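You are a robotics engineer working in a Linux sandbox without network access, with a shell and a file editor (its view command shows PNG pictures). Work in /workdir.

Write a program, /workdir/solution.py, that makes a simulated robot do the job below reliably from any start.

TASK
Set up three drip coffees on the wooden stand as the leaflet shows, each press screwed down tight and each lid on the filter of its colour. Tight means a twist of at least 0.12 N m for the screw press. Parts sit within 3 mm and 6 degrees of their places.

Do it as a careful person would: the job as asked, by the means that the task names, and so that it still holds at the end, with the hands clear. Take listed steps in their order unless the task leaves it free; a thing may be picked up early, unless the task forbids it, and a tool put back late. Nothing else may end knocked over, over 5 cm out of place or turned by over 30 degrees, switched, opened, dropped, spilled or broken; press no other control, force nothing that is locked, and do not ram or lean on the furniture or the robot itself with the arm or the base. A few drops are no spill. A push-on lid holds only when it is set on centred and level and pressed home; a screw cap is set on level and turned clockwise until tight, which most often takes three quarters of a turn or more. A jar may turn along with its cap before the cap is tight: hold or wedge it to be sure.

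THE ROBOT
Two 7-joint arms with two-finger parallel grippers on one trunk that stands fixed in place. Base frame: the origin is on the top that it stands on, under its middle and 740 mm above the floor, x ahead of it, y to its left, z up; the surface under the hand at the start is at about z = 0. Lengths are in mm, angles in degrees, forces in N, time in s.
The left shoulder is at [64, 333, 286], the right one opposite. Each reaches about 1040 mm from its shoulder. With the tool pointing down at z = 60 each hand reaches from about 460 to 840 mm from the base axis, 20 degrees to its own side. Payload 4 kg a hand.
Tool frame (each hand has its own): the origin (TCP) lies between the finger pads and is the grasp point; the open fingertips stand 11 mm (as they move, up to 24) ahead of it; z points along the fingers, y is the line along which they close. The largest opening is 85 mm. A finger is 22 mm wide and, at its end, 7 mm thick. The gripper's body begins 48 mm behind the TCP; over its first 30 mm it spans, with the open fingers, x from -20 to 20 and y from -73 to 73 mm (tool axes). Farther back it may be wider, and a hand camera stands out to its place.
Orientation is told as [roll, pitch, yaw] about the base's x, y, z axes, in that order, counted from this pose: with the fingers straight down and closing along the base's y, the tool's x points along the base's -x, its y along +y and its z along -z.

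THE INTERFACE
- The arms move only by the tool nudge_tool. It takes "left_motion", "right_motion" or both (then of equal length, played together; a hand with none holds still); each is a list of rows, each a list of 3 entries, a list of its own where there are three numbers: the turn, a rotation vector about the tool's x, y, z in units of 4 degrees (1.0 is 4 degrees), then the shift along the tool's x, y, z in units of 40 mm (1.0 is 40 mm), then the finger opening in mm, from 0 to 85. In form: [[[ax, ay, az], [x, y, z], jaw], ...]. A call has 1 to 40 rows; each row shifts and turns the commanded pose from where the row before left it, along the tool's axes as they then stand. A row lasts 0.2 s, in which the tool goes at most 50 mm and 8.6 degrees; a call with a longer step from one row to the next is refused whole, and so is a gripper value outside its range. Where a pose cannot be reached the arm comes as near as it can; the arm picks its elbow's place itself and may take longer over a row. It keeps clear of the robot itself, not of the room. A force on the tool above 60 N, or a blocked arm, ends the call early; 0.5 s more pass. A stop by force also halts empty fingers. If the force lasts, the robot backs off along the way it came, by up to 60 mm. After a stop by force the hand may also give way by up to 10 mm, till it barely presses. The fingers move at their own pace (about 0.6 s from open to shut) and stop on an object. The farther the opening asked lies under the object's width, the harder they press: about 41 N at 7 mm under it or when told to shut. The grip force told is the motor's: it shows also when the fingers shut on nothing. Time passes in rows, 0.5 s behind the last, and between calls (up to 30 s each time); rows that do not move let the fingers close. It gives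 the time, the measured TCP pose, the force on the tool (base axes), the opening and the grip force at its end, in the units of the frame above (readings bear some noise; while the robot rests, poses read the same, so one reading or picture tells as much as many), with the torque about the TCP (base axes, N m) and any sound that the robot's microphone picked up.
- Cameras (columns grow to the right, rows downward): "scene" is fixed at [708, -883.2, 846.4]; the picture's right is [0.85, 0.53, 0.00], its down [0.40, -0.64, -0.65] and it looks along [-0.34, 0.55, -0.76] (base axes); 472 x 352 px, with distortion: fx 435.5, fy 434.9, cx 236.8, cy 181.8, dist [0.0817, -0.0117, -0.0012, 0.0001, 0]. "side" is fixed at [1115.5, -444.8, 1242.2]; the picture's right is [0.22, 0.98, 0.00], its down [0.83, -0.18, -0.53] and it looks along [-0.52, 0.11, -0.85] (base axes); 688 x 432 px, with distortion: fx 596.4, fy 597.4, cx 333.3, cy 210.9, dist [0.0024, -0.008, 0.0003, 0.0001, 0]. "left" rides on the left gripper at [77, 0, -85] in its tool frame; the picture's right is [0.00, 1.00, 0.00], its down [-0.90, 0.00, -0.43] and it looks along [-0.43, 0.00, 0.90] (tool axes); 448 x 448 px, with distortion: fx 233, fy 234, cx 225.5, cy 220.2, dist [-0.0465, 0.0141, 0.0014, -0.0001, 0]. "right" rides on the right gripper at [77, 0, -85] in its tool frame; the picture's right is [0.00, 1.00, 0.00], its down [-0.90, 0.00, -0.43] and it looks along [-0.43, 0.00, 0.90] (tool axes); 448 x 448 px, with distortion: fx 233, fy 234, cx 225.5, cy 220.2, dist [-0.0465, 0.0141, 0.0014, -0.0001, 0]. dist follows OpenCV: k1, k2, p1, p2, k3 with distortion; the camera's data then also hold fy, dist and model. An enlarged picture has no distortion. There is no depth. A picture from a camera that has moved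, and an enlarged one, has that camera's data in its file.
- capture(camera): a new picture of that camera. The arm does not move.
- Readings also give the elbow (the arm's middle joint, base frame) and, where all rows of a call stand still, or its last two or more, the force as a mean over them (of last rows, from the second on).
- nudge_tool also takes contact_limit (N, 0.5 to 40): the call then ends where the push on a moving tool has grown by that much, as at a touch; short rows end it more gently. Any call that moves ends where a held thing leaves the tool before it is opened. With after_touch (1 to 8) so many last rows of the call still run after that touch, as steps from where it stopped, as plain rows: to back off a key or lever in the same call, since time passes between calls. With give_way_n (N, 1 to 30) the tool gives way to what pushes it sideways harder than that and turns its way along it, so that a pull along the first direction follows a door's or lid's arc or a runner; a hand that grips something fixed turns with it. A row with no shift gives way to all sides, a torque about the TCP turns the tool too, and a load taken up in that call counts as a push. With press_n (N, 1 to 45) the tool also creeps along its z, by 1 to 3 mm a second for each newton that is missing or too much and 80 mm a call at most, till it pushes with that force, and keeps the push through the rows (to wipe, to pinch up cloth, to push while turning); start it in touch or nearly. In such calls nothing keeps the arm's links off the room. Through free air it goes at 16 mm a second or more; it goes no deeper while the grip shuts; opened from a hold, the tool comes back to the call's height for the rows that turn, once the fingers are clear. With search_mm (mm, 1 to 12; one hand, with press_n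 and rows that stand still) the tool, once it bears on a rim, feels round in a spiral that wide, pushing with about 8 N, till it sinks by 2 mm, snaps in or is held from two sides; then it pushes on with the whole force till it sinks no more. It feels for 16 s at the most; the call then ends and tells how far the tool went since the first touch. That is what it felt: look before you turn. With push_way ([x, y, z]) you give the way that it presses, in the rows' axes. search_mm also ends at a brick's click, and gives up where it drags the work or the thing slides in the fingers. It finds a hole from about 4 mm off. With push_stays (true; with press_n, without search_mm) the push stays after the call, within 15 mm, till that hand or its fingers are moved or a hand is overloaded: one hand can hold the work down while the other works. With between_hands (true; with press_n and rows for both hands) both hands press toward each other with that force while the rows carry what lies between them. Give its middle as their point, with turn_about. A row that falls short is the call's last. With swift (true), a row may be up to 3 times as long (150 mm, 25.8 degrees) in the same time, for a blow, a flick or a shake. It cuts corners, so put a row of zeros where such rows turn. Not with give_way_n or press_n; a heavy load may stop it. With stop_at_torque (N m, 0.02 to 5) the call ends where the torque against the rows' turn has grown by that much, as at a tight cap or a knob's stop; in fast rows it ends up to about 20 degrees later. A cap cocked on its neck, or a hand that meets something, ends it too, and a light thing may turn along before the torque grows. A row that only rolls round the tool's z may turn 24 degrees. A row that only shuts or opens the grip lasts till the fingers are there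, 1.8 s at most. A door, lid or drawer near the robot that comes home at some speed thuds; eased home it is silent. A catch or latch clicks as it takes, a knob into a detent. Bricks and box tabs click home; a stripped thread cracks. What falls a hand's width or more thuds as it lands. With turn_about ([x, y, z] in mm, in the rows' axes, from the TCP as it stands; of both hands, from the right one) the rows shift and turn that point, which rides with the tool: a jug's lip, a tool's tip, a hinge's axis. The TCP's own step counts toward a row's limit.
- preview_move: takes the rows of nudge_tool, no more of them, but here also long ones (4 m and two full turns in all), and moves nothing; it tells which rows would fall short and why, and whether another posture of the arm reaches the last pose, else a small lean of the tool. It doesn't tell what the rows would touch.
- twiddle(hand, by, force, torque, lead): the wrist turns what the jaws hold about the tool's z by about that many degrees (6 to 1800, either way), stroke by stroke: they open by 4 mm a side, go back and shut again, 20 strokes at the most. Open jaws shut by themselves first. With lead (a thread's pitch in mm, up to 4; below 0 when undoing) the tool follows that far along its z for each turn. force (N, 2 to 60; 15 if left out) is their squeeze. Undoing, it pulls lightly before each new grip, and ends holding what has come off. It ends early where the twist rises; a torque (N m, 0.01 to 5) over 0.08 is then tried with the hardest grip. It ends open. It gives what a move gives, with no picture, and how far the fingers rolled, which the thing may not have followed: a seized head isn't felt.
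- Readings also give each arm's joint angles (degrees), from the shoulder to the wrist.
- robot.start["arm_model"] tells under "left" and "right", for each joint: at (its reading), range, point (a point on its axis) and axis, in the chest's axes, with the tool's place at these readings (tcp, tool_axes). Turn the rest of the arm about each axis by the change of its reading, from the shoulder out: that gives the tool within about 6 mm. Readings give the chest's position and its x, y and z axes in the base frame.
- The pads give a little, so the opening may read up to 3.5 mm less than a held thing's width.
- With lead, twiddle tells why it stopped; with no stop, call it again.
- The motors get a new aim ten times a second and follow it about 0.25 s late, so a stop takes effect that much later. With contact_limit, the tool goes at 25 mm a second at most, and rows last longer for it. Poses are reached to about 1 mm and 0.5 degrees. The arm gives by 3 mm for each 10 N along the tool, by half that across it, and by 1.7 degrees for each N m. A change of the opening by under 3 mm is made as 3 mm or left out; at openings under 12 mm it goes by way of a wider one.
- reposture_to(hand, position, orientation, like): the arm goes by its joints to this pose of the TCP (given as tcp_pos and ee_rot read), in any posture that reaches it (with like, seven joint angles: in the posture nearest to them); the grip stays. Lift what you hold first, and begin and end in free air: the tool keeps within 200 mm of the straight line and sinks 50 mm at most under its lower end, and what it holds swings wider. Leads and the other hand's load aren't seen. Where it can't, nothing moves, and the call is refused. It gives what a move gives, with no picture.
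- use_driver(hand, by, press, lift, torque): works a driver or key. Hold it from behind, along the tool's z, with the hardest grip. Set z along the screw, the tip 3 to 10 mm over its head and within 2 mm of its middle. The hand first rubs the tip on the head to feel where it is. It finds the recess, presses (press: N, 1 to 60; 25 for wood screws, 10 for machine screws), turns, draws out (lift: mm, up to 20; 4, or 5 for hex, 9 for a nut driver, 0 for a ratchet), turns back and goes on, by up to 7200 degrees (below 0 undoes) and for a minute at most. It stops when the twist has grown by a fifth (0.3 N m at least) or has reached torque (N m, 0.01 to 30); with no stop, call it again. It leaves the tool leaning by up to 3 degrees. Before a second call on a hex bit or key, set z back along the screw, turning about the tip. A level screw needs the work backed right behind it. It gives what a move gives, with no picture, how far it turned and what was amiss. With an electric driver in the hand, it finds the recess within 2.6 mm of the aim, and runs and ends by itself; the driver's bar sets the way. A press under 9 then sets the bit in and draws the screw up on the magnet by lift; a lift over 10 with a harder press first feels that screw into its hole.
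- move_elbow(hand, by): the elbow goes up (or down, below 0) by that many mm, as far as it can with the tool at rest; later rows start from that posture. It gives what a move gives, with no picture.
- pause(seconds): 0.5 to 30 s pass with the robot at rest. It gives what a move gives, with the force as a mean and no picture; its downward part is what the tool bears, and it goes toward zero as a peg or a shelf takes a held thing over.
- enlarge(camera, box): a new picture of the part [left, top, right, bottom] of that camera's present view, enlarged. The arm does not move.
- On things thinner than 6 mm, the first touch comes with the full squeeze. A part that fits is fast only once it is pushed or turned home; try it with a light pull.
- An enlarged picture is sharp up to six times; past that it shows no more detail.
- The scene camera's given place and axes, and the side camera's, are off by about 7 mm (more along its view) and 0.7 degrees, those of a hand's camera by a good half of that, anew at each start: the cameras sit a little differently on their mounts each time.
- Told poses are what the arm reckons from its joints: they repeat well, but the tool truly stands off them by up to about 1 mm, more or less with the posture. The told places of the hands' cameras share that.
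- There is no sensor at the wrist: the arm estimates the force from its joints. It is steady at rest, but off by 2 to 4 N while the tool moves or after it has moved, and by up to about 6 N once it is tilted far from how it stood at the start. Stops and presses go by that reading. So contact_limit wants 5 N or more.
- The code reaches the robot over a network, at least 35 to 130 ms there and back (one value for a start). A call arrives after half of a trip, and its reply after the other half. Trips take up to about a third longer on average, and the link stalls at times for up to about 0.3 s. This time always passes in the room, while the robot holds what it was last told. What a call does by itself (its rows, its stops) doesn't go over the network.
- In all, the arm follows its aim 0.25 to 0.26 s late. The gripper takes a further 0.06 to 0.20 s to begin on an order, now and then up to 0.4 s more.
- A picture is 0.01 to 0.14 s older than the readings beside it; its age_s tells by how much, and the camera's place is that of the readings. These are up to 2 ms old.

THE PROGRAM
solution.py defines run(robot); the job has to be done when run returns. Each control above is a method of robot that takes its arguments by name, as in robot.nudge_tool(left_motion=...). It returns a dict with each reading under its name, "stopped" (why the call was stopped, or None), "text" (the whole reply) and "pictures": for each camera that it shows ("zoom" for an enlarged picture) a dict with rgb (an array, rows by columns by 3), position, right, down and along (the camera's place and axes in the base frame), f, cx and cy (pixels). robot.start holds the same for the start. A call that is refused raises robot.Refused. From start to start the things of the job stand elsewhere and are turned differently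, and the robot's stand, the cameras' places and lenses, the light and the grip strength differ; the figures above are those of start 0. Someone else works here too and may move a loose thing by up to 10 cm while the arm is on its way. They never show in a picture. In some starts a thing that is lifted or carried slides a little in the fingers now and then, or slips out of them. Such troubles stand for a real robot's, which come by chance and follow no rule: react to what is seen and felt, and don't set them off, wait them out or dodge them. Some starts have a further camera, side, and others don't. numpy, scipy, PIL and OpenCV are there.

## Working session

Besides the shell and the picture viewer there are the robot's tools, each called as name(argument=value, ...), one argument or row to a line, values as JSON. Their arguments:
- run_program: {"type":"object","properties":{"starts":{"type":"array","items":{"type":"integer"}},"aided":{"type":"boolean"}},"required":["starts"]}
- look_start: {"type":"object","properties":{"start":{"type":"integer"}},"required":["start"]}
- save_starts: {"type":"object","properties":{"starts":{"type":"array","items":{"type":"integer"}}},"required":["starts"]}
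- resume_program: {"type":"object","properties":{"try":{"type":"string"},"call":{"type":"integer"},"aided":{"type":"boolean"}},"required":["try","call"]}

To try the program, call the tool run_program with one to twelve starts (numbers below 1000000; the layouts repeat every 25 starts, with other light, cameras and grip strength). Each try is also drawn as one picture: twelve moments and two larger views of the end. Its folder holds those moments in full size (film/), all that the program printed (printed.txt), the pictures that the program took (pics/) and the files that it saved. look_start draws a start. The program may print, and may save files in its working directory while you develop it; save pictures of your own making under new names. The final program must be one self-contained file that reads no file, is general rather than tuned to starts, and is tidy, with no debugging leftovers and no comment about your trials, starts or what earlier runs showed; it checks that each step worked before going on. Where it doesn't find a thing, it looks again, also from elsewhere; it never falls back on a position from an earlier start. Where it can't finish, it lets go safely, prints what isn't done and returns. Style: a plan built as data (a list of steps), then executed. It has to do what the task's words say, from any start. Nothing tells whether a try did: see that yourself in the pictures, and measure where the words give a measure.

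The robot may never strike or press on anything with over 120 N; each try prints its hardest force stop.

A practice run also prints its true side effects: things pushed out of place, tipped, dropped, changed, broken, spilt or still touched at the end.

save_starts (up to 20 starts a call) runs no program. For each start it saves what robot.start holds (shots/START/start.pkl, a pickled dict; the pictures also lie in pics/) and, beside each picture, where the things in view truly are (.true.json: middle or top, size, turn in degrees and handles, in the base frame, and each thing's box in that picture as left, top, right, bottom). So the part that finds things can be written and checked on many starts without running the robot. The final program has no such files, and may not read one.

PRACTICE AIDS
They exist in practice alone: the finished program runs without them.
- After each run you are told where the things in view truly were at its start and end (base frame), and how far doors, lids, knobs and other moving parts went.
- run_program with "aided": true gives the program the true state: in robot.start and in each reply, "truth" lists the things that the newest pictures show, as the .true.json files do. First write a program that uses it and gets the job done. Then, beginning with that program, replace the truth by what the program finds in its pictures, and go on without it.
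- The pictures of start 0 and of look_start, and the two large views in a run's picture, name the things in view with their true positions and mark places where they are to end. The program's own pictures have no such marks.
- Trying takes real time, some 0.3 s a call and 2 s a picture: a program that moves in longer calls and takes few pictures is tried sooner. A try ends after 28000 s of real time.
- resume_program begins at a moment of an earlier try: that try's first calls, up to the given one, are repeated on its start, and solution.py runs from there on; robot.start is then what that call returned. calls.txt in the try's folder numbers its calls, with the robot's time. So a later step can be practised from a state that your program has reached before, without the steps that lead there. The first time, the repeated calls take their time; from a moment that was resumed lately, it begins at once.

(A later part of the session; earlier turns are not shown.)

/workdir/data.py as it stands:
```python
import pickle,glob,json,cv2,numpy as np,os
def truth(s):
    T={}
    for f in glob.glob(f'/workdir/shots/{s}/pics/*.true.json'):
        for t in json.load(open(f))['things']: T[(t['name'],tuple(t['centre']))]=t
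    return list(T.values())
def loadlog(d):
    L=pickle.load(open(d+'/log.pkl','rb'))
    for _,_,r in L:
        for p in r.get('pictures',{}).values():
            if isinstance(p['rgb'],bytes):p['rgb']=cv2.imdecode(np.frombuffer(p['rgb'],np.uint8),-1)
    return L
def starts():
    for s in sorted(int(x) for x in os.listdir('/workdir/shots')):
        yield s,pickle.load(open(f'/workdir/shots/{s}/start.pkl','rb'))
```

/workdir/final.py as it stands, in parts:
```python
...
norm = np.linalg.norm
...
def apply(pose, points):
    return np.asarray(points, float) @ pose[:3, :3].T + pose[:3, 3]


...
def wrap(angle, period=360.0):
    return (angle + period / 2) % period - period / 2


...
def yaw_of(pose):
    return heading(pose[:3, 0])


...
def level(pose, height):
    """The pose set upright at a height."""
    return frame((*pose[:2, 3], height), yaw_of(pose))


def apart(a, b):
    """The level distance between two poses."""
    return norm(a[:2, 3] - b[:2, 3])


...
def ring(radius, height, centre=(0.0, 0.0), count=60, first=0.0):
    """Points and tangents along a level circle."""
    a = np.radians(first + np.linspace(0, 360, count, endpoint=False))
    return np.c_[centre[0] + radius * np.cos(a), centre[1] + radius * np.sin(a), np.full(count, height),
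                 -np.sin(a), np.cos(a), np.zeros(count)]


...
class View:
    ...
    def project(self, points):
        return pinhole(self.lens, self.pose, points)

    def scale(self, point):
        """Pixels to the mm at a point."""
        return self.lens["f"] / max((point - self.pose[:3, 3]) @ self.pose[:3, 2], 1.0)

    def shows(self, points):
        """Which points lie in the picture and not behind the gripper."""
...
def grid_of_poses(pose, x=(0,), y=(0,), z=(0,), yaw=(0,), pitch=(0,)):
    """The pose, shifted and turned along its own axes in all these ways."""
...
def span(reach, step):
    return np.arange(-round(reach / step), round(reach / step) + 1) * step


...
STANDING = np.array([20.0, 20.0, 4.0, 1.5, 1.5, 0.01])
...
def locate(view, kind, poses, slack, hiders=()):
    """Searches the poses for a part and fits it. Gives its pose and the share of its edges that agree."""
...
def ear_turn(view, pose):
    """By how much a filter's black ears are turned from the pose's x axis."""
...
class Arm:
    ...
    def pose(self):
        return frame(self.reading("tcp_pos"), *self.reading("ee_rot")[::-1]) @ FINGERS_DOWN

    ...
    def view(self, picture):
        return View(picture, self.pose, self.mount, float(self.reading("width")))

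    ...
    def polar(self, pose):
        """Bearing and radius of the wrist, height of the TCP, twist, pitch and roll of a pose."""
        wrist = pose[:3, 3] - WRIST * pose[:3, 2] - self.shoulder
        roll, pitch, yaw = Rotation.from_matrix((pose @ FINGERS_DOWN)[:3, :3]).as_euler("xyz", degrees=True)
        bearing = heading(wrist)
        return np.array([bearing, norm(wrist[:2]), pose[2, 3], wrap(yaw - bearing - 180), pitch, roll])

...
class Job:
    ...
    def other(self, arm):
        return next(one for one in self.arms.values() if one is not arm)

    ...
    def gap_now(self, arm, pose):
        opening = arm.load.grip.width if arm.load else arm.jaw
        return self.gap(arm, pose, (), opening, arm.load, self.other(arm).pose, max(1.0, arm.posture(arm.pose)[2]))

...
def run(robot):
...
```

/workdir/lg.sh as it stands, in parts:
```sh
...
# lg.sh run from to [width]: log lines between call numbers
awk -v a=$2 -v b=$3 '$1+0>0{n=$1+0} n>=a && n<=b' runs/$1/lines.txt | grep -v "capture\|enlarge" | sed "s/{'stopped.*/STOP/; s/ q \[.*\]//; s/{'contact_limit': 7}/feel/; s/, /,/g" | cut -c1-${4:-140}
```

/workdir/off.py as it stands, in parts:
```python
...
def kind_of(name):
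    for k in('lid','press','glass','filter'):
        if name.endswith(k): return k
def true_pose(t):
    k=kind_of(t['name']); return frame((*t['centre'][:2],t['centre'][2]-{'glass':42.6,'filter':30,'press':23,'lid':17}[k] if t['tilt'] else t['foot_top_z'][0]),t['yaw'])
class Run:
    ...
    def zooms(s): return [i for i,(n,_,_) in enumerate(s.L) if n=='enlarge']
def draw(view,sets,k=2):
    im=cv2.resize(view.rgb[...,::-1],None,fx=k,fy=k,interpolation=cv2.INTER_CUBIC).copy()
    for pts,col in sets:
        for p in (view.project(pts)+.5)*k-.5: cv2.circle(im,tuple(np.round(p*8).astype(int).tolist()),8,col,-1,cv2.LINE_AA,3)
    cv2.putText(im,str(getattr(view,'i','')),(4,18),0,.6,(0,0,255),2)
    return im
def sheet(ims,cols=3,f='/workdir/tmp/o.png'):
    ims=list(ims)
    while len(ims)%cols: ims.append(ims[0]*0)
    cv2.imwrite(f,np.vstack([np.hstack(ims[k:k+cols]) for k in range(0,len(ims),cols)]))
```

View /workdir/runs/023_start6/film.png

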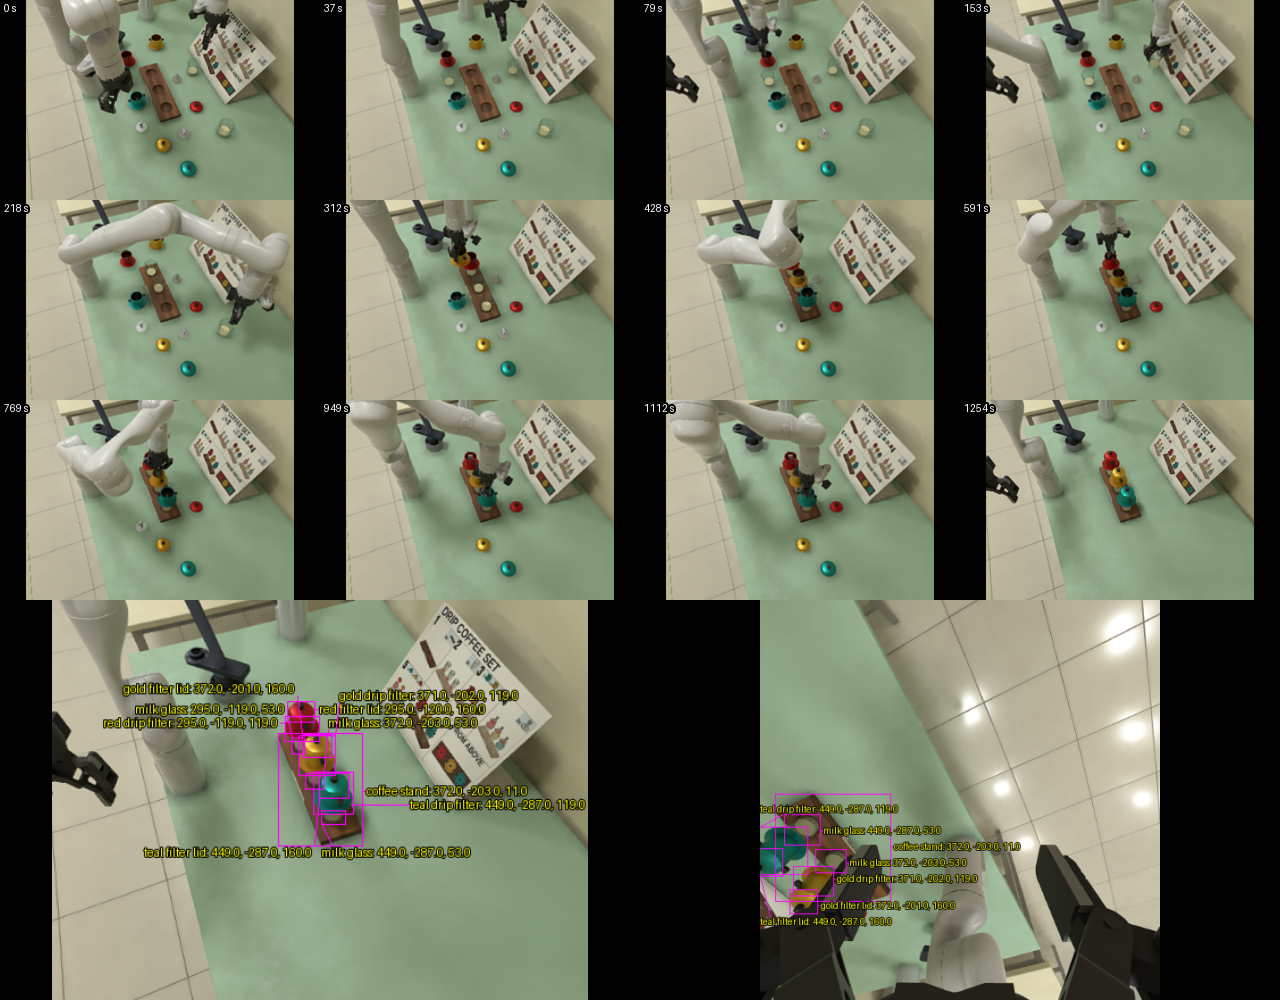

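```bash
cd /workdir; grep -h solve_mount runs/023_*/lines.txt; awk '/screw_down \(0/{f=1} /set_in_place \(.press., 1/{f=0} f' runs/023_start3/lines.txt | grep -v "capture\|enlarge" | sed "s/{'stopped.*/STOP/; s/ q \[.*\]//; s/{'contact_limit': 7}/feel/; s/, /,/g; s/nudge r//; s/{'press_n'://; s/np.float64//" | cut -c1-120 | awk 'NR<16 || NR>52'
```

```text
  # solve_mounting [-3.17 -0.53  0.74] [-0.1   0.06  0.19] misfit 0.196
  # solve_mounting [-3.32  0.44 11.86] [ 0.66  0.09 -0.21] misfit 0.151
  # solve_mounting [ 2.71  0.31 -1.  ] [-0.08  0.39 -0.11] misfit 0.116
  # solve_mounting [0.3  0.73 2.21] [-0.12  0.13  0.05] misfit 0.153
  # solve_mounting [-1.74  3.21 -2.72] [0.68 0.1  0.48] misfit 0.262
  # solve_mounting [ 2.54 -4.5   8.88] [ 0.03 -0.47  0.33] misfit 0.192
### screw_down (0,) cpu 37
262  2  t 388.7 [208.8,-52.3,218.5] [-0.3,0.3,-118.3] F [-1.8,0.4,0.6] Tz -0.03 w 85.3 0.1 
  # locate filter [208.3,-52.7,89.2] yaw -150 tilt 0.2 agree 0.95 TRUE [208.0,-53.0] z89.0 yaw 30.0 tilt 0
  # ear_turn 30.4 TRUE [208.0,-53.0] z89.0 yaw 30.0 tilt 0
  # locate_holes [208.3,-52.6,115.8] yaw -120 tilt 0.2 n 31 TRUE [208.0,-53.0] z116.0 yaw 60.0 tilt 0
265  2  t 390.2 [207.9,-52.5,216.9] [-0.2,0.0,-120.3] F [-1.7,0.5,-0.4] Tz 0.04 w 85.3 0.0 
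266  1  t 391.4 [208.5,-52.8,192.2] [-0.2,-0.1,-120.2] F [-1.0,-1.1,0.4] Tz 0.08 w 20.0 0.0 
267  5 feel t 393.0 [208.4,-53.2,172.3] [-0.2,-0.2,-120.2] F [-1.9,0.2,2.4] Tz 0.09 w 20.0 0.1 
268  1  t 393.9 [208.6,-53.0,172.3] [0.3,0.1,-120.2] F [-2.6,-0.1,2.7] Tz -0.01 w 6.8 23.6 
269  12  10.0} t 397.6 [208.2,-51.8,172.1] [-0.4,0.2,150.2] F [-1.6,-3.3,12.1] Tz 0.02 w 7.3 23.8 
270  3  t 399.2 [207.8,-52.6,193.0] [-0.4,0.1,150.2] F [-0.8,-1.3,0.0] Tz -0.03 w 20.0 0.1 
271  10  t 402.4 [208.0,-53.0,192.4] [-0.1,0.1,-29.9] F [-2.0,-1.2,-0.3] Tz -0.04 w 20.0 0.0 
272  5 feel t 404.0 [208.0,-53.6,172.4] [-0.3,0.0,-29.9] F [-1.9,-0.6,0.3] Tz 0.01 w 20.0 0.2 
273  1  t 405.1 [208.2,-53.5,172.5] [-0.3,0.0,-30.0] F [-1.6,-0.4,0.1] Tz 0.03 w 6.8 23.5 
274  12  10.0} t 408.8 [207.9,-51.8,172.0] [-0.1,-0.2,-120.0] F [-2.6,-2.4,8.8] Tz -0.04 w 6.8 23.9 
312  3  t 497.6 [207.6,-53.3,187.7] [-0.1,0.1,149.9] F [-1.0,-0.6,-0.2] Tz 0.1 w 20.0 0.0 
313  10  t 500.8 [208.4,-52.6,186.9] [0.0,0.1,-30.0] F [-1.1,-0.5,1.1] Tz -0.13 w 20.0 0.1 
314  4 feel t 502.2 [208.7,-52.5,166.9] [0.0,0.1,-30.1] F [-1.2,-1.2,1.4] Tz 0.17 w 20.0 0.1 
315  1  t 503.8 [208.7,-52.4,167.0] [0.0,0.1,-30.1] F [-1.3,-0.9,1.6] Tz 0.19 w 6.8 23.6 
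316  12  10.0} t 507.4 [208.4,-52.1,166.6] [0.1,-0.1,-119.9] F [-3.7,-0.5,9.4] Tz -0.02 w 6.8 23.7 
317  9  10.0} t 510.5 [208.2,-52.1,166.4] [-0.1,0.1,150.1] F [-3.1,0.3,7.5] Tz 0.03 w 6.8 23.9 
318  3  t 511.9 [207.4,-53.7,187.0] [-0.1,0.0,150.1] F [-0.3,-0.3,0.2] Tz -0.08 w 20.0 0.1 
319  10  t 515.1 [209.4,-52.2,186.2] [-0.4,0.3,-30.1] F [-1.9,-1.9,0.3] Tz -0.15 w 20.0 0.1 
320  4 feel t 516.4 [208.6,-53.0,165.9] [-0.4,-0.2,-30.1] F [-2.4,-1.0,0.4] Tz 0.08 w 20.0 0.1 
321  1  t 517.6 [208.6,-52.3,166.3] [-0.2,-0.2,-30.1] F [-1.7,-0.8,0.8] Tz 0.01 w 6.8 23.6 
322  12  10.0} t 521.3 [208.3,-52.3,166.0] [0.1,-0.1,-119.6] F [-2.3,-0.6,13.0] Tz -0.02 w 6.8 23.2 
323  9  10.0} t 524.3 [208.5,-52.1,165.9] [0.2,-0.1,149.7] F [-3.0,-0.8,6.4] Tz -0.14 w 6.8 23.6 
324  3  t 525.7 [207.8,-53.6,186.4] [0.1,-0.1,149.7] F [-1.3,-0.4,-0.6] Tz -0.21 w 20.0 0.0 
325  10  t 528.9 [208.8,-52.3,186.3] [-0.1,0.1,-30.2] F [-2.6,-0.2,1.3] Tz 0.14 w 20.0 0.0 
326  5 feel t 530.5 [208.7,-52.1,166.0] [-0.1,0.1,-30.3] F [-1.1,0.2,1.0] Tz 0.11 w 20.0 0.1 
327  1  t 531.7 [208.8,-52.1,165.9] [0.1,-0.2,-30.3] F [-1.3,0.6,1.6] Tz 0.14 w 6.8 24.0 
328  12  10.0} t 535.3 [208.0,-52.1,165.7] [0.2,-0.2,-119.6] F [-1.4,1.0,7.3] Tz -0.03 w 6.8 23.7 
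329  2  10.0} t 536.5 [208.1,-52.0,165.6] [0.1,-0.2,-129.6] F [-1.5,-0.2,11.7] Tz 0.03 w 6.8 24.2 
  # ear_turn 22.2 TRUE [208.0,-52.0] z89.0 yaw 20.0 tilt 0
331  8  10.0} t 539.6 [208.4,-51.9,165.3] [-0.1,0.0,149.7] F [-2.9,-0.5,10.5] Tz -0.12 w 6.8 24.2 
332  3  t 541.0 [208.3,-53.1,185.9] [-0.1,0.0,149.6] F [-2.2,0.2,0.0] Tz -0.09 w 20.0 0.0 
333  10  t 544.3 [208.0,-53.2,185.9] [0.1,-0.1,-30.3] F [-2.6,-0.4,-1.7] Tz 0.07 w 20.0 0.1 
334  5 feel t 545.8 [208.2,-54.1,165.9] [0.0,-0.2,-30.4] F [-2.3,-0.2,-0.5] Tz 0.0 w 20.0 0.1 
335  1  t 546.8 [208.2,-54.0,165.9] [0.1,-0.2,-30.4] F [-2.1,0.3,-0.4] Tz -0.01 w 6.8 24.0 
336  5  10.0} t 548.4 [208.0,-52.0,165.6] [0.1,-0.1,-39.9] F [-2.6,-0.4,8.2] Tz 0.05 w 6.8 24.2 
  # ear_turn 17.9 TRUE [208.0,-52.0] z89.0 yaw 19.0 tilt 0
  # ear_turn 18.0 TRUE [208.0,-52.0] z89.0 yaw 19.0 tilt 0
339  9  10.0} t 551.7 [207.6,-51.9,165.3] [-0.1,-0.2,-129.5] F [-2.2,-0.5,10.1] Tz 0.01 w 6.8 23.7 
  # ear_turn 21.8 TRUE [208.0,-51.0] z89.0 yaw 19.0 tilt 0
  # ear_turn 21.9 TRUE [208.0,-51.0] z89.0 yaw 19.0 tilt 0
342  8  10.0} t 554.8 [208.8,-51.8,165.0] [0.1,0.0,149.8] F [-2.0,0.5,9.6] Tz -0.26 w 6.8 24.2 
343  3  t 556.1 [208.9,-54.0,186.1] [0.2,0.2,149.3] F [-1.1,1.2,-1.4] Tz -0.14 w 20.0 0.0 
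344  10  t 559.4 [208.7,-52.6,185.5] [0.0,0.1,-30.0] F [-1.5,-0.4,0.1] Tz -0.07 w 20.0 0.0 
345  4 feel t 560.7 [208.7,-52.4,165.3] [0.0,0.1,-29.9] F [-1.9,-0.1,0.5] Tz 0.19 w 20.0 0.0 
346  1  t 561.7 [208.7,-52.5,165.3] [0.0,0.1,-29.9] F [-1.9,-0.2,0.5] Tz 0.2 w 6.8 24.2 
347  5  10.0} t 563.3 [208.6,-52.5,165.2] [0.2,0.1,-39.4] F [-2.2,-0.7,10.7] Tz 0.14 w 6.8 24.3 
  # ear_turn 17.5 TRUE [209.0,-52.0] z89.0 yaw 18.0 tilt 0
  # ear_turn 17.5 TRUE [209.0,-53.0] z89.0 yaw 18.0 tilt 0
350  9  10.0} t 566.5 [208.3,-52.2,164.9] [0.0,0.3,-129.3] F [-1.9,-0.6,9.9] Tz -0.01 w 7.3 23.2 
  # ear_turn 6.1 TRUE [208.0,-52.0] z89.0 yaw 5.0 tilt 0
  # ear_turn 6.3 TRUE [208.0,-52.0] z89.0 yaw 5.0 tilt 0
353  8  10.0} t 569.7 [207.9,-53.1,164.4] [-0.2,0.1,149.8] F [-1.4,-0.6,6.3] Tz 0.02 w 7.3 23.8 
354  3  t 571.1 [207.3,-54.2,185.4] [-0.2,0.1,149.9] F [-1.8,-1.1,-1.9] Tz -0.11 w 20.0 0.0 
355  10  t 574.3 [208.5,-53.0,185.4] [-0.1,0.1,-30.0] F [-0.9,-0.6,-1.6] Tz -0.09 w 20.0 0.0 
356  4 feel t 575.7 [208.4,-52.6,165.3] [-0.1,0.1,-30.2] F [-1.4,-1.1,1.4] Tz -0.07 w 20.0 0.1 
357  1  t 576.8 [208.4,-52.7,165.3] [-0.1,0.1,-30.2] F [-1.4,-1.1,1.5] Tz -0.06 w 6.8 24.3 
358  5  10.0} t 578.5 [208.6,-51.9,165.0] [0.0,0.1,-39.4] F [-4.4,-1.3,7.9] Tz 0.21 w 7.3 23.8 
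  # ear_turn -72.9 TRUE [208.0,-52.0] z89.0 yaw -71.0 tilt 0
## tighten [-0.04 -0.06  0.25  0.1   0.12  0.06 -0.13 -0.02 -0.02 -0.03]
360  5  (22.5)} t 580.1 [208.3,-51.6,164.5] [0.3,0.2,-44.3] F [-2.1,-1.5,18.9] Tz 0.31 w 7.3 23.9 
361  5  (35.0)} t 581.8 [207.9,-51.8,163.7] [0.3,0.2,-49.1] F [-1.7,-2.5,35.1] Tz 0.31 w 7.3 23.6 
362  3  35.0} t 583.0 [208.0,-52.2,163.9] [0.3,0.5,-68.9] F [-2.0,-0.5,34.8] Tz 0.18 w 7.3 23.9 
363  2  35.0} t 584.0 [208.1,-52.9,163.9] [0.3,0.5,-77.0] F [-0.7,1.0,35.5] Tz 0.17 w 7.3 24.4 
364  2  35.0} t 585.0 [208.6,-53.3,163.9] [0.2,0.6,-85.0] F [-0.7,0.6,33.5] Tz 0.3 w 7.3 23.7 
365  2  35.0} t 586.0 [208.5,-53.3,163.9] [0.1,0.6,-93.1] F [-0.3,-0.3,38.1] Tz 0.28 w 7.3 23.6 
366  2  35.0} t 586.9 [208.1,-52.9,163.9] [0.1,0.6,-101.0] F [-0.8,-0.8,34.3] Tz 0.19 w 7.3 23.8 
367  2  35.0} t 587.9 [208.4,-53.6,163.8] [0.0,0.6,-109.0] F [-1.1,-0.1,34.3] Tz 0.17 w 7.3 23.8 
368  2  35.0} t 588.9 [208.1,-53.6,163.8] [-0.1,0.7,-117.2] F [0.3,-1.2,35.2] Tz 0.21 w 7.3 23.4 
369  2  35.0} t 589.8 [208.0,-53.6,163.8] [-0.1,0.6,-124.8] F [0.1,-0.1,36.2] Tz 0.14 w 7.3 23.8 
370  2  35.0} t 590.8 [208.1,-53.7,163.8] [-0.2,0.6,-133.0] F [0.2,0.1,32.8] Tz 0.15 w 7.3 24.0 
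371  2  35.0} t 591.8 [208.0,-53.6,163.8] [-0.3,0.6,-140.9] F [0.4,-0.1,35.6] Tz 0.17 w 7.3 23.6 
372  2  35.0} t 592.7 [208.1,-53.5,163.8] [-0.3,0.6,-148.9] F [0.3,0.3,37.7] Tz 0.2 w 7.3 23.8 
373  2  35.0} t 593.7 [208.0,-53.7,163.8] [-0.3,0.7,-156.8] F [-1.0,1.3,35.7] Tz 0.12 w 7.3 23.6 
374  2  35.0} t 594.7 [207.7,-53.5,163.9] [-0.2,0.7,-165.0] F [0.3,1.6,32.7] Tz 0.07 w 7.3 24.1 
375  2  35.0} t 595.7 [207.6,-53.3,163.9] [-0.2,0.5,-172.9] F [0.3,0.6,33.7] Tz 0.12 w 7.3 24.2 
376  2  35.0} t 596.6 [207.6,-53.1,163.8] [-0.5,0.6,179.0] F [-1.0,-1.0,36.1] Tz 0.26 w 7.3 23.9 
377  5  (39.5)} t 598.2 [207.5,-53.1,163.8] [-0.4,0.5,174.0] F [-0.3,-1.5,39.5] Tz 0.2 w 7.3 24.0 
378  5  (44.0)} t 599.8 [207.3,-52.7,163.8] [-0.3,0.6,169.0] F [-0.3,-2.2,44.5] Tz 0.28 w 7.3 24.0 
379  3  44.0} t 601.0 [207.6,-52.8,163.8] [-0.5,0.4,149.9] F [-1.2,-1.2,41.3] Tz 0.32 w 7.3 23.7 
380  5  31.0} t 602.6 [207.6,-53.2,163.8] [-0.5,0.4,149.5] F [-0.2,0.6,30.4] Tz 0.17 w 7.3 23.6 
381  5  18.0} t 604.2 [207.7,-53.9,163.9] [-0.4,0.3,149.4] F [-0.2,2.0,19.7] Tz 0.11 w 7.3 23.8 
382  5  10.0} t 605.8 [207.1,-54.5,164.2] [-0.2,0.2,149.3] F [0.1,1.7,9.9] Tz 0.04 w 7.3 23.7 
383  3  t 607.3 [205.8,-57.0,184.4] [0.0,-0.1,149.2] F [-2.5,0.1,-0.8] Tz -0.03 w 20.0 0.1 
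384  10  t 610.5 [208.5,-52.7,184.3] [-0.3,0.2,-30.5] F [-2.7,0.8,-0.5] Tz 0.1 w 20.0 0.0 
385  4 feel t 611.9 [208.9,-52.4,166.3] [-0.1,-0.2,-30.6] F [-2.4,-1.2,-0.6] Tz 0.19 w 20.0 0.1 
386  1  t 612.9 [208.8,-52.5,166.3] [-0.1,-0.2,-30.6] F [-2.5,-1.6,-0.6] Tz 0.19 w 6.8 23.8 
387  5  44.0} t 614.5 [208.2,-51.0,164.1] [0.2,-0.6,-31.4] F [-3.1,-8.7,42.8] Tz 0.16 w 7.3 23.7 
388  2  44.0} t 615.4 [207.0,-51.4,163.8] [0.5,-0.2,-39.1] F [-2.1,-4.0,41.6] Tz 0.25 w 7.3 23.6 
389  2  44.0} t 616.4 [207.5,-51.4,163.7] [0.5,-0.1,-47.1] F [-3.4,-3.9,46.2] Tz 0.16 w 7.3 23.9 
390  2  44.0} t 617.4 [208.1,-52.3,163.9] [0.7,0.3,-55.1] F [-3.0,-0.4,43.4] Tz 0.14 w 7.3 23.9 
391  2  44.0} t 618.3 [207.4,-53.0,163.8] [0.9,0.5,-63.0] F [-0.3,0.0,44.0] Tz 0.4 w 7.3 23.6 
392  2  44.0} t 619.3 [207.7,-53.5,163.8] [0.8,0.6,-70.8] F [-2.0,-0.3,43.4] Tz 0.26 w 7.3 23.7 
393  2  44.0} t 620.3 [207.6,-53.6,163.7] [0.8,0.6,-78.8] F [-2.1,0.2,42.3] Tz 0.25 w 7.3 23.9 
394  2  44.0} t 621.3 [207.5,-53.5,163.7] [0.5,0.7,-87.1] F [-2.7,-0.1,45.7] Tz 0.14 w 7.3 23.9 
395  2  44.0} t 622.2 [207.5,-53.4,163.7] [0.5,0.8,-94.8] F [-1.5,-0.6,46.7] Tz 0.15 w 7.3 23.5 
396  2  44.0} t 623.2 [207.6,-53.6,163.7] [0.3,0.8,-102.9] F [-2.9,-1.6,43.6] Tz 0.21 w 7.3 23.6 
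397  2  44.0} t 624.2 [208.1,-53.5,163.7] [0.2,0.9,-110.8] F [-4.0,0.5,44.5] Tz 0.41 w 7.3 23.9 
398  2  44.0} t 625.1 [208.3,-54.0,163.6] [0.0,1.0,-118.9] F [-3.3,1.5,44.0] Tz 0.27 w 7.3 23.5 
399  2  44.0} t 626.1 [207.5,-54.0,163.6] [0.1,1.0,-126.7] F [-2.0,1.7,41.3] Tz 0.22 w 7.3 23.9 
400  2  44.0} t 627.1 [207.5,-53.6,163.6] [0.0,1.0,-134.8] F [-3.6,-1.6,44.3] Tz 0.39 w 7.3 23.9 
401  2  44.0} t 628.0 [207.4,-53.1,163.7] [0.0,1.2,-143.1] F [-2.6,0.3,43.2] Tz 0.53 w 7.3 23.2 
## align -45.23927869415387
402  5  31.0} t 629.6 [207.5,-53.5,163.8] [0.0,1.2,-143.5] F [-2.8,1.7,31.9] Tz 0.3 w 7.3 24.1 
403  5  18.0} t 631.1 [207.1,-55.0,164.0] [0.1,1.1,-143.7] F [-1.4,2.5,19.1] Tz 0.21 w 7.3 23.5 
404  5  10.0} t 632.7 [207.0,-55.4,164.1] [0.0,1.0,-143.7] F [-1.6,1.5,11.8] Tz 0.17 w 7.3 23.7 
  # ear_turn 5.0 TRUE [207.0,-55.0] z89.0 yaw 7.0 tilt 0
406  8  5.0} t 635.4 [206.3,-55.7,164.5] [-0.5,0.6,170.2] F [-0.9,1.6,3.8] Tz 0.02 w 7.3 24.1 
  # ear_turn -44.7 TRUE [207.0,-55.0] z89.0 yaw -39.0 tilt 1
408  3  t 636.8 [206.2,-56.7,184.1] [0.0,0.2,170.2] F [-1.2,0.5,-0.3] Tz -0.11 w 20.0 0.0 
```

```bash
cd /workdir && grep -n "###\|choose" runs/023_start1/lines.txt | cut -c1-150 | sed -n 1,40p; awk '/set_in_place \(.filter., 1/{f=1} f' runs/023_start1/lines.txt | cut -c1-250 | head -14
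```

```text
1:### survey () cpu 1
77:### calibrate ('left',) cpu 13
101:### calibrate ('right',) cpu 15
125:### find_front () cpu 17
132:### set_in_place ('glass', 0) cpu 18
133:  # choose left glass [428.6,-111.0,0.0] yaw -0 tilt 0.0 w 65.3 polar [-50. 575.  72.   5.   0.   0.]
144:### TROUBLE the glass is not where it was
145:### recover  cpu 20
159:### set_in_place ('glass', 0) cpu 22
160:  # choose left glass [465.9,-30.6,0.0] yaw 0 tilt 0.0 w 65.3 polar [-42. 543.  72.  -3.   0.   0.]
186:### set_in_place ('glass', 1) cpu 24
187:  # choose right glass [410.3,70.8,0.0] yaw 0 tilt 0.0 w 65.3 polar [ 49. 532.  72.  -4.   0.   0.]
217:### set_in_place ('glass', 2) cpu 27
218:  # choose right glass [343.7,-6.3,0.0] yaw -0 tilt 0.0 w 65.3 polar [ 49. 430.  72.  -4.   0.   0.]
247:### set_in_place ('filter', 0) cpu 30
248:  # choose right red filter [197.1,43.8,0.0] yaw -65 tilt 0.0 w 59.6 polar [ 70. 398.  45.  60.   0.   0.]
280:### set_in_place ('filter', 1) cpu 32
281:  # choose right gold filter [169.5,196.1,0.0] yaw -44 tilt 0.0 w 59.6 polar [ 78. 537.  45.  27.   0.   0.]
299:### TROUBLE the right arm finds no clear way
300:### recover  cpu 35
301:### set_in_place ('filter', 1) cpu 35
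302:### TROUBLE the right arm finds no clear way
303:### recover  cpu 35
304:### set_in_place ('filter', 1) cpu 35
305:### TROUBLE the right arm finds no clear way
306:### recover  cpu 36
307:### set_in_place ('filter', 1) cpu 36
308:### TROUBLE the right arm finds no clear way
309:### recover  cpu 36
310:### set_in_place ('filter', 1) cpu 36
311:### TROUBLE the right arm finds no clear way
312:### recover  cpu 36
313:### set_in_place ('filter', 1) cpu 36
314:### TROUBLE the right arm finds no clear way
315:### recover  cpu 36
316:### put_back  cpu 36
322:### set_in_place ('filter', 2) cpu 36
323:  # choose left teal filter [128.7,-181.5,0.0] yaw 62 tilt 0.0 w 59.6 polar [-78. 500.  46. -70.   8.   0.]
362:### set_in_place ('press', 0) cpu 39
363:  # choose right press [538.7,-78.4,0.0] yaw 63 tilt 0.0 w 6.8 polar [ 28. 541.  56.  35.   0.   0.]
### set_in_place ('filter', 1) cpu 32
  # choose right gold filter [169.5,196.1,0.0] yaw -44 tilt 0.0 w 59.6 polar [ 78. 537.  45.  27.   0.   0.]
201 nudge r 25  t 300.8 [170.2, 195.9, 164.2] [-0.2, -0.1, -74.5] F [0.4, -0.4, -1.3] Tz -0.03 w 85.1 0.1 q [-32, 22, 11] 
202 capture {'camera': 'right'} 
203 enlarge {'camera': 'right', 'box': [0, 0, 282, 282]} 
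  # locate press [83.9,320.3,13.1] yaw 0 tilt 0.1 agree 0.25
  # locate glass [90.5,306.0,0.3] yaw -0 tilt 0.8 agree 0.25
  # identify spot glass 0.19 [ 84. 310.] -> None
204 enlarge {'camera': 'right', 'box': [156, 124, 302, 270]} 
  # locate filter [173.0,199.2,0.1] yaw -44 tilt 0.2 agree 0.95 TRUE [173.0, 199.0] z0.0 yaw -45.0 tilt 0
  # ear_turn -44.3 TRUE [173.0, 199.0] z0.0 yaw -45.0 tilt 0
206 nudge r 4  t 304.4 [172.9, 199.4, 89.3] [-0.2, -0.2, -74.6] F [0.3, -0.6, -1.0] Tz -0.04 w 85.1 0.1 q [-29, 25, 9] 
207 enlarge {'camera': 'right', 'box': [132, 138, 330, 336]} 
  # locate filter [173.1,199.5,0.3] yaw -44 tilt 0.2 agree 0.97 TRUE [173.0, 199.0] z0.0 yaw -45.0 tilt 0
```

```bash
cd /workdir && cat > replay.py <<'E'
"""replays a logged run through final.py; returns the Job as it stands when call `upto` is asked for or the step `until` begins"""
import sys; sys.path.insert(0,'/workdir')
import final as F, numpy as np
from data import loadlog
class Done(BaseException): pass
class Mock:
    class Refused(Exception): pass
    def __init__(s,L,upto): s.L=L; s.start=L[0][2]; s.n=0; s.upto=upto
    def __getattr__(s,name):
        def f(**kw):
            if s.n>=s.upto: raise Done(name)
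            if s.L[s.n+1][0]!=name: print('diverged at',s.n+1,name,s.L[s.n+1][0]); raise Done(name)
            s.n+=1; return s.L[s.n][2]
        return f
def replay(d,upto,stop_at_trouble=None):
    m=Mock(loadlog('/workdir/runs/'+d),upto); box={}
    at=F.attempt
    def attempt(robot,action,*a):
        if a and isinstance(a[0],F.Job): box['job']=a[0]
        r=at(robot,action,*a)
        if r and stop_at_trouble and stop_at_trouble in r.args[0]: box['trouble']=r; raise Done('trouble')
        return r
    F.attempt=attempt
    try: F.run(m)
    except Done as e: print('stopped at',m.n,e)
    finally: F.attempt=at
    return box['job'],box.get('trouble')
def frames(tr):
    tb=tr.__traceback__; out={}
    while tb: out[tb.tb_frame.f_code.co_name]=tb.tb_frame.f_locals; tb=tb.tb_next
    return out
E
cat > tmp/a.py <<'E'
import sys; sys.path.insert(0,'/workdir')
from replay import *; from final import *
np.set_printoptions(suppress=True,linewidth=220)
job,tr=replay('023_start1',9999,'no clear way'); f=frames(tr)['travel']; arm=f['arm']
print(f['need'],arm.polar(f['start']).round(),arm.polar(f['goal']).round(),job.other(arm).pose[:3,3])
for path in f['ways'][::2]:
    print(np.array([job.gap_now(arm,p) for p in path]).round())
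E
time python3 tmp/a.py
```

```text
set glass 1 in place: the glass is not where it was
stopped at 212 trouble
20.0 [ 78. 542. 100.  27.   0.  -0.] [ 37. 241. 240. -37.   0.   0.] [159.7 602.6 371. ]
[ 25.  26.  23.  24.  21.  23.  20.  21.  18.  46.  73. 100. 127. 154. 168. 158. 150. 145. 144. 144. 144. 144. 144. 144. 135. 119.  94.  69.  44.]
[ 25.  27.  23.  25.  21.  22.  20.  20.  19.  17.  18. -inf -inf -inf -inf -inf 125. 152. 177. 193. 198. 203. 209. 216. 221. 227. 219. 200. 183. 167. 154. 144. 137. 130. 102.  73.  44.]
[ 25.  26.  23.  24.  21.  23.  20.  21.  18.  44.  69.  95. 120. 144. 161. 152. 146. 144. 144. 144. 144. 144. 144. 144. 141. 135. 119.  94.  69.  44.]
[ 25.  27.  23.  25.  21.  22.  20.  20.  19.  17.  18. -inf -inf -inf -inf  92. 116. 140. 164. 169. 172. 176. 180. 185. 188. 202. 198. 193. 188. 183. 167. 154. 144. 137. 130. 102.  73.  44.]
[ 25.  26.  23.  24.  21.  23.  20.  21.  18.  43.  69.  94. 119. 144. 145. 141. 140. 140. 142. 144. 124.  98.  72.  46.  65.  83. 100. 117. 135. 119.  94.  69.  44.]
[ 25.  27.  23.  25.  21.  22.  20.  20.  19.  17.  18. -inf -inf -inf -inf  90. 115. 140. 153. 155. 158. 161. 164. 167. 170. 153. 135. 118. 130. 142. 155. 168. 183. 167. 154. 144. 137. 130. 102.  73.  44.]
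real	0m32.970s
user	0m32.219s
sys	0m1.371s
```

```bash
cd /workdir && ls runs/023_start3 | head -20; head -c 600 runs/023_start3/calls.txt; for r in 1 3 6; do echo "start $r"; grep "measure_load\|choose" runs/023_start$r/lines.txt | sed 's/  # choose //; s/yaw.*polar//; s/  # measure_load//' | paste - - | cut -c1-140; done
```

```text
calls.txt
film
film.png
lines.txt
log.pkl
pics
printed.txt
solution.py
1 2.3 s move_elbow
2 2.4 s preview_move
3 11.0 s nudge_tool
4 14.8 s nudge_tool
5 14.8 s preview_move
6 20.4 s nudge_tool
7 20.5 s capture
8 25.4 s enlarge
9 25.5 s enlarge
10 25.7 s enlarge
11 25.8 s enlarge
12 26.1 s enlarge
13 26.3 s enlarge
14 26.6 s enlarge
15 26.7 s enlarge
16 26.9 s enlarge
17 27.2 s enlarge
18 27.4 s preview_move
19 29.4 s nudge_tool
20 29.7 s preview_move
21 32.0 s nudge_tool
22 32.0 s capture
23 35.0 s enlarge
24 35.2 s enlarge
25 35.5 s enlarge
26 35.8 s enlarge
27 36.2 s preview_move
28 44.2 s nudge_tool
29 44.3 s preview_move
30 49.6 s nudge_tool
31 49.7 s capturestart 1
left glass [428.6,-111.0,0.0]  [-50. 575.  72.   5.   0.   0.]	left glass [465.9,-30.6,0.0]  [-42. 543.  72.  -3.   0.   0.]
 hold [-0.2 -0.  71.5]	right glass [410.3,70.8,0.0]  [ 49. 532.  72.  -4.   0.   0.]
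 hold [-0.1 -0.1 71.2]	right glass [343.7,-6.3,0.0]  [ 49. 430.  72.  -4.   0.   0.]
 hold [-0.3 -0.2 71.4]	right red filter [197.1,43.8,0.0]  [ 70. 398.  45.  60.   0.   0.]
 hold [ 0.2 -0.1 45.5]	right gold filter [169.5,196.1,0.0]  [ 78. 537.  45.  27.   0.   0.]
left teal filter [128.7,-181.5,0.0]  [-78. 500.  46. -70.   8.   0.]	 hold [ 0.3 -0.  46. ]
right press [538.7,-78.4,0.0]  [ 28. 541.  56.  35.   0.   0.]	 hold [-0.4 -0.1 56.8]
right press [525.1,-188.5,0.0]  [ 17. 486.  56. -66.   0.   0.]	 hold [ 0.6 -0.1 55.7]
right red lid [718.3,-234.6,0.0]  [  8. 665.  46.   7.   0.   0.]	right red lid [737.0,-272.2,0.0]  [  5. 679.  46.  -5.   0.   0.]
 hold [ 0.9 -0.1 46.5]	right teal lid [467.0,-474.7,0.0]  [-20. 432.  46.   5.   0.   0.]
 hold [-0.1 -0.2 46.3]	
start 3
left glass [519.7,-9.3,0.0]  [-36. 571.  72.   6.   0.   0.]	 hold [-0.2 -0.  72.5]
left glass [429.4,85.8,0.0]  [-33. 443.  72.   3.   0.   0.]	 hold [ 0.7 -0.1 70.4]
right glass [334.8,152.6,0.0]  [ 60. 555.  72.  -0.   0.   0.]	 hold [-0.5 -0.2 72.2]
right red filter [117.8,51.2,0.0]  [ 81. 386.  45. -92.   0.   0.]	 hold [ 0.1 -0.2 45.1]
right gold filter [205.7,242.5,0.0]  [ 76. 591.  45.   9.   0.   0.]	 hold [-0.6  0.  45. ]
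right teal filter [363.3,-22.5,0.0]  [ 45. 432.  45. -18.   0.   0.]	 hold [ 0.8 -0.1 44.7]
right press [562.6,-84.1,0.0]  [ 26. 559.  56. -67.   0.   0.]	 hold [ 0.1  0.1 56.1]
right press [452.7,-463.3,0.0]  [-19. 415.  56. -80.   0.   0.]	 hold [-0.5  0.  57. ]
right press [452.9,-320.9,0.0]  [  1. 393.  56.  73.   0.   0.]	 hold [ 0.6  0.1 56.4]
right red lid [644.4,-192.0,0.0]  [ 13. 600.  46.   2.   0.   0.]	 hold [-0.  -0.1 47. ]
right gold lid [442.7,-100.8,0.0]  [ 31. 446.  46.  -1.   0.   0.]	 hold [ 0.  -0.1 46.3]
left teal lid [224.0,-269.8,0.0]  [-75. 576.  47.  -0.   8.   0.]	 hold [ 2.5 -0.  47.1]
start 6
left glass [491.7,-10.4,0.0]  [-38. 550.  72.  -7.   0.   0.]	 hold [-0.3  0.2 71.3]
left glass [211.1,-216.7,0.0]  [-75. 567.  72.  -0.   0.   0.]	 hold [-0.4  0.1 71.3]
right glass [735.7,-297.4,0.0]  [  3. 676.  72.  -3.   0.   0.]	 hold [-0.1  0.  71.4]
left red filter [129.2,-83.0,0.0]  [-80. 419.  45.  -3.   0.   0.]	 hold [-0.6  0.1 45.2]
right gold filter [223.3,105.1,0.0]  [ 69. 465.  45. -15.   0.   0.]	 hold [ 0.2  0.1 46. ]
right teal filter [304.2,-306.6,0.0]  [  8. 287.  46.  12.  -8.   0.]	 hold [-0.1  0.2 47.7]
right press [573.0,-375.0,0.0]  [ -5. 515.  56. -38.   0.   0.]	 hold [-0.3  0.4 57.3]
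right press [430.3,-88.2,0.0]  [ 33. 442.  56.  -9.   0.   0.]	 hold [ 0.3  0.5 55.7]
right press [379.8,-418.4,0.0]  [ -15.  332.   56. -101.    0.    0.]	 hold [ 0.2  0.5 56.9]
right red lid [581.2,-213.0,0.0]  [ 13. 534.  46.   2.   0.   0.]	 hold [-0.3  0.  46.7]
right gold lid [508.6,-463.6,0.0]  [-17. 468.  46.   2.   0.   0.]	 hold [-0.6 -0.  47. ]
right teal lid [640.6,-517.8,0.0]  [-18. 610.  46.   3.   0.   0.]	 hold [-0.8  0.  46.4]
```

```bash
cd /workdir && cat > tmp/ears.py <<'E'
import sys; sys.path.insert(0,'/workdir')
from off import *
import final as F
cases=[]
for d in sys.argv[1:]:
  R=Run(d)
  for i in R.zooms():
    v=R.view(i)
    for t in v.truth:
        if kind_of(t['name'])!='filter' or t['foot_top_z'][0] not in(88,89,0): continue
        P=level(true_pose(t),89 if t['foot_top_z'][0] else 0)
        if norm(v.project(apply(P,[0,0,30]))-224)>60 or v.scale(P[:3,3])<2 or abs(v.opening-60)<3: continue
        p,a=locate(v,'filter',grid_of_poses(P,span(3,1),span(3,1)),STANDING)
        cases.append((v,p,a,t['yaw'],v.held and apart(P,v.tool)<8))
print(len(cases),'agree when gripped',np.percentile([c[2] for c in cases if c[4]],[0,10,50]).round(2))
for H in(43,45,47.5,50):
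    F.EAR_HEIGHT=H; e=[]
    for v,p,a,y,g in cases:
        try: e.append(wrap(yaw_of(p)+ear_turn(v,p)-y,180))
        except Trouble: e.append(99)
    e=np.array(e); g=np.array([c[4] for c in cases])
    print(H,'grip',np.percentile(abs(e[g]),[50,90,100]).round(1),'free',np.percentile(abs(e[~g]),[50,90,100]).round(1))
    if H==47.5: worst=np.argsort(-abs(e))[:6]; print(e[worst].round(1)); sheet([draw(cases[k][0],[(apply(cases[k][1],ring(37.5,H,count=120)[:,:3])[cases[k][0].shows(apply(cases[k][1],ring(37.5,H,count=120)[:,:3]))],(0,0,255))],1) for k in worst])
E
python3 tmp/ears.py 023_start3 023_start6 023_start1
```

```text
198 agree when gripped [0.9  0.92 0.96]
43 grip [1.9 4.1 7.1] free [1.  2.5 4.3]
45 grip [1.2 2.6 5.1] free [0.6 1.5 3.2]
47.5 grip [0.3 1.4 2.9] free [0.3 0.9 3. ]
[ 3.  -2.9 -2.6 -2.4  2.   2. ]
50 grip [1.1 2.4 3.2] free [0.4 1.1 2.6]
```

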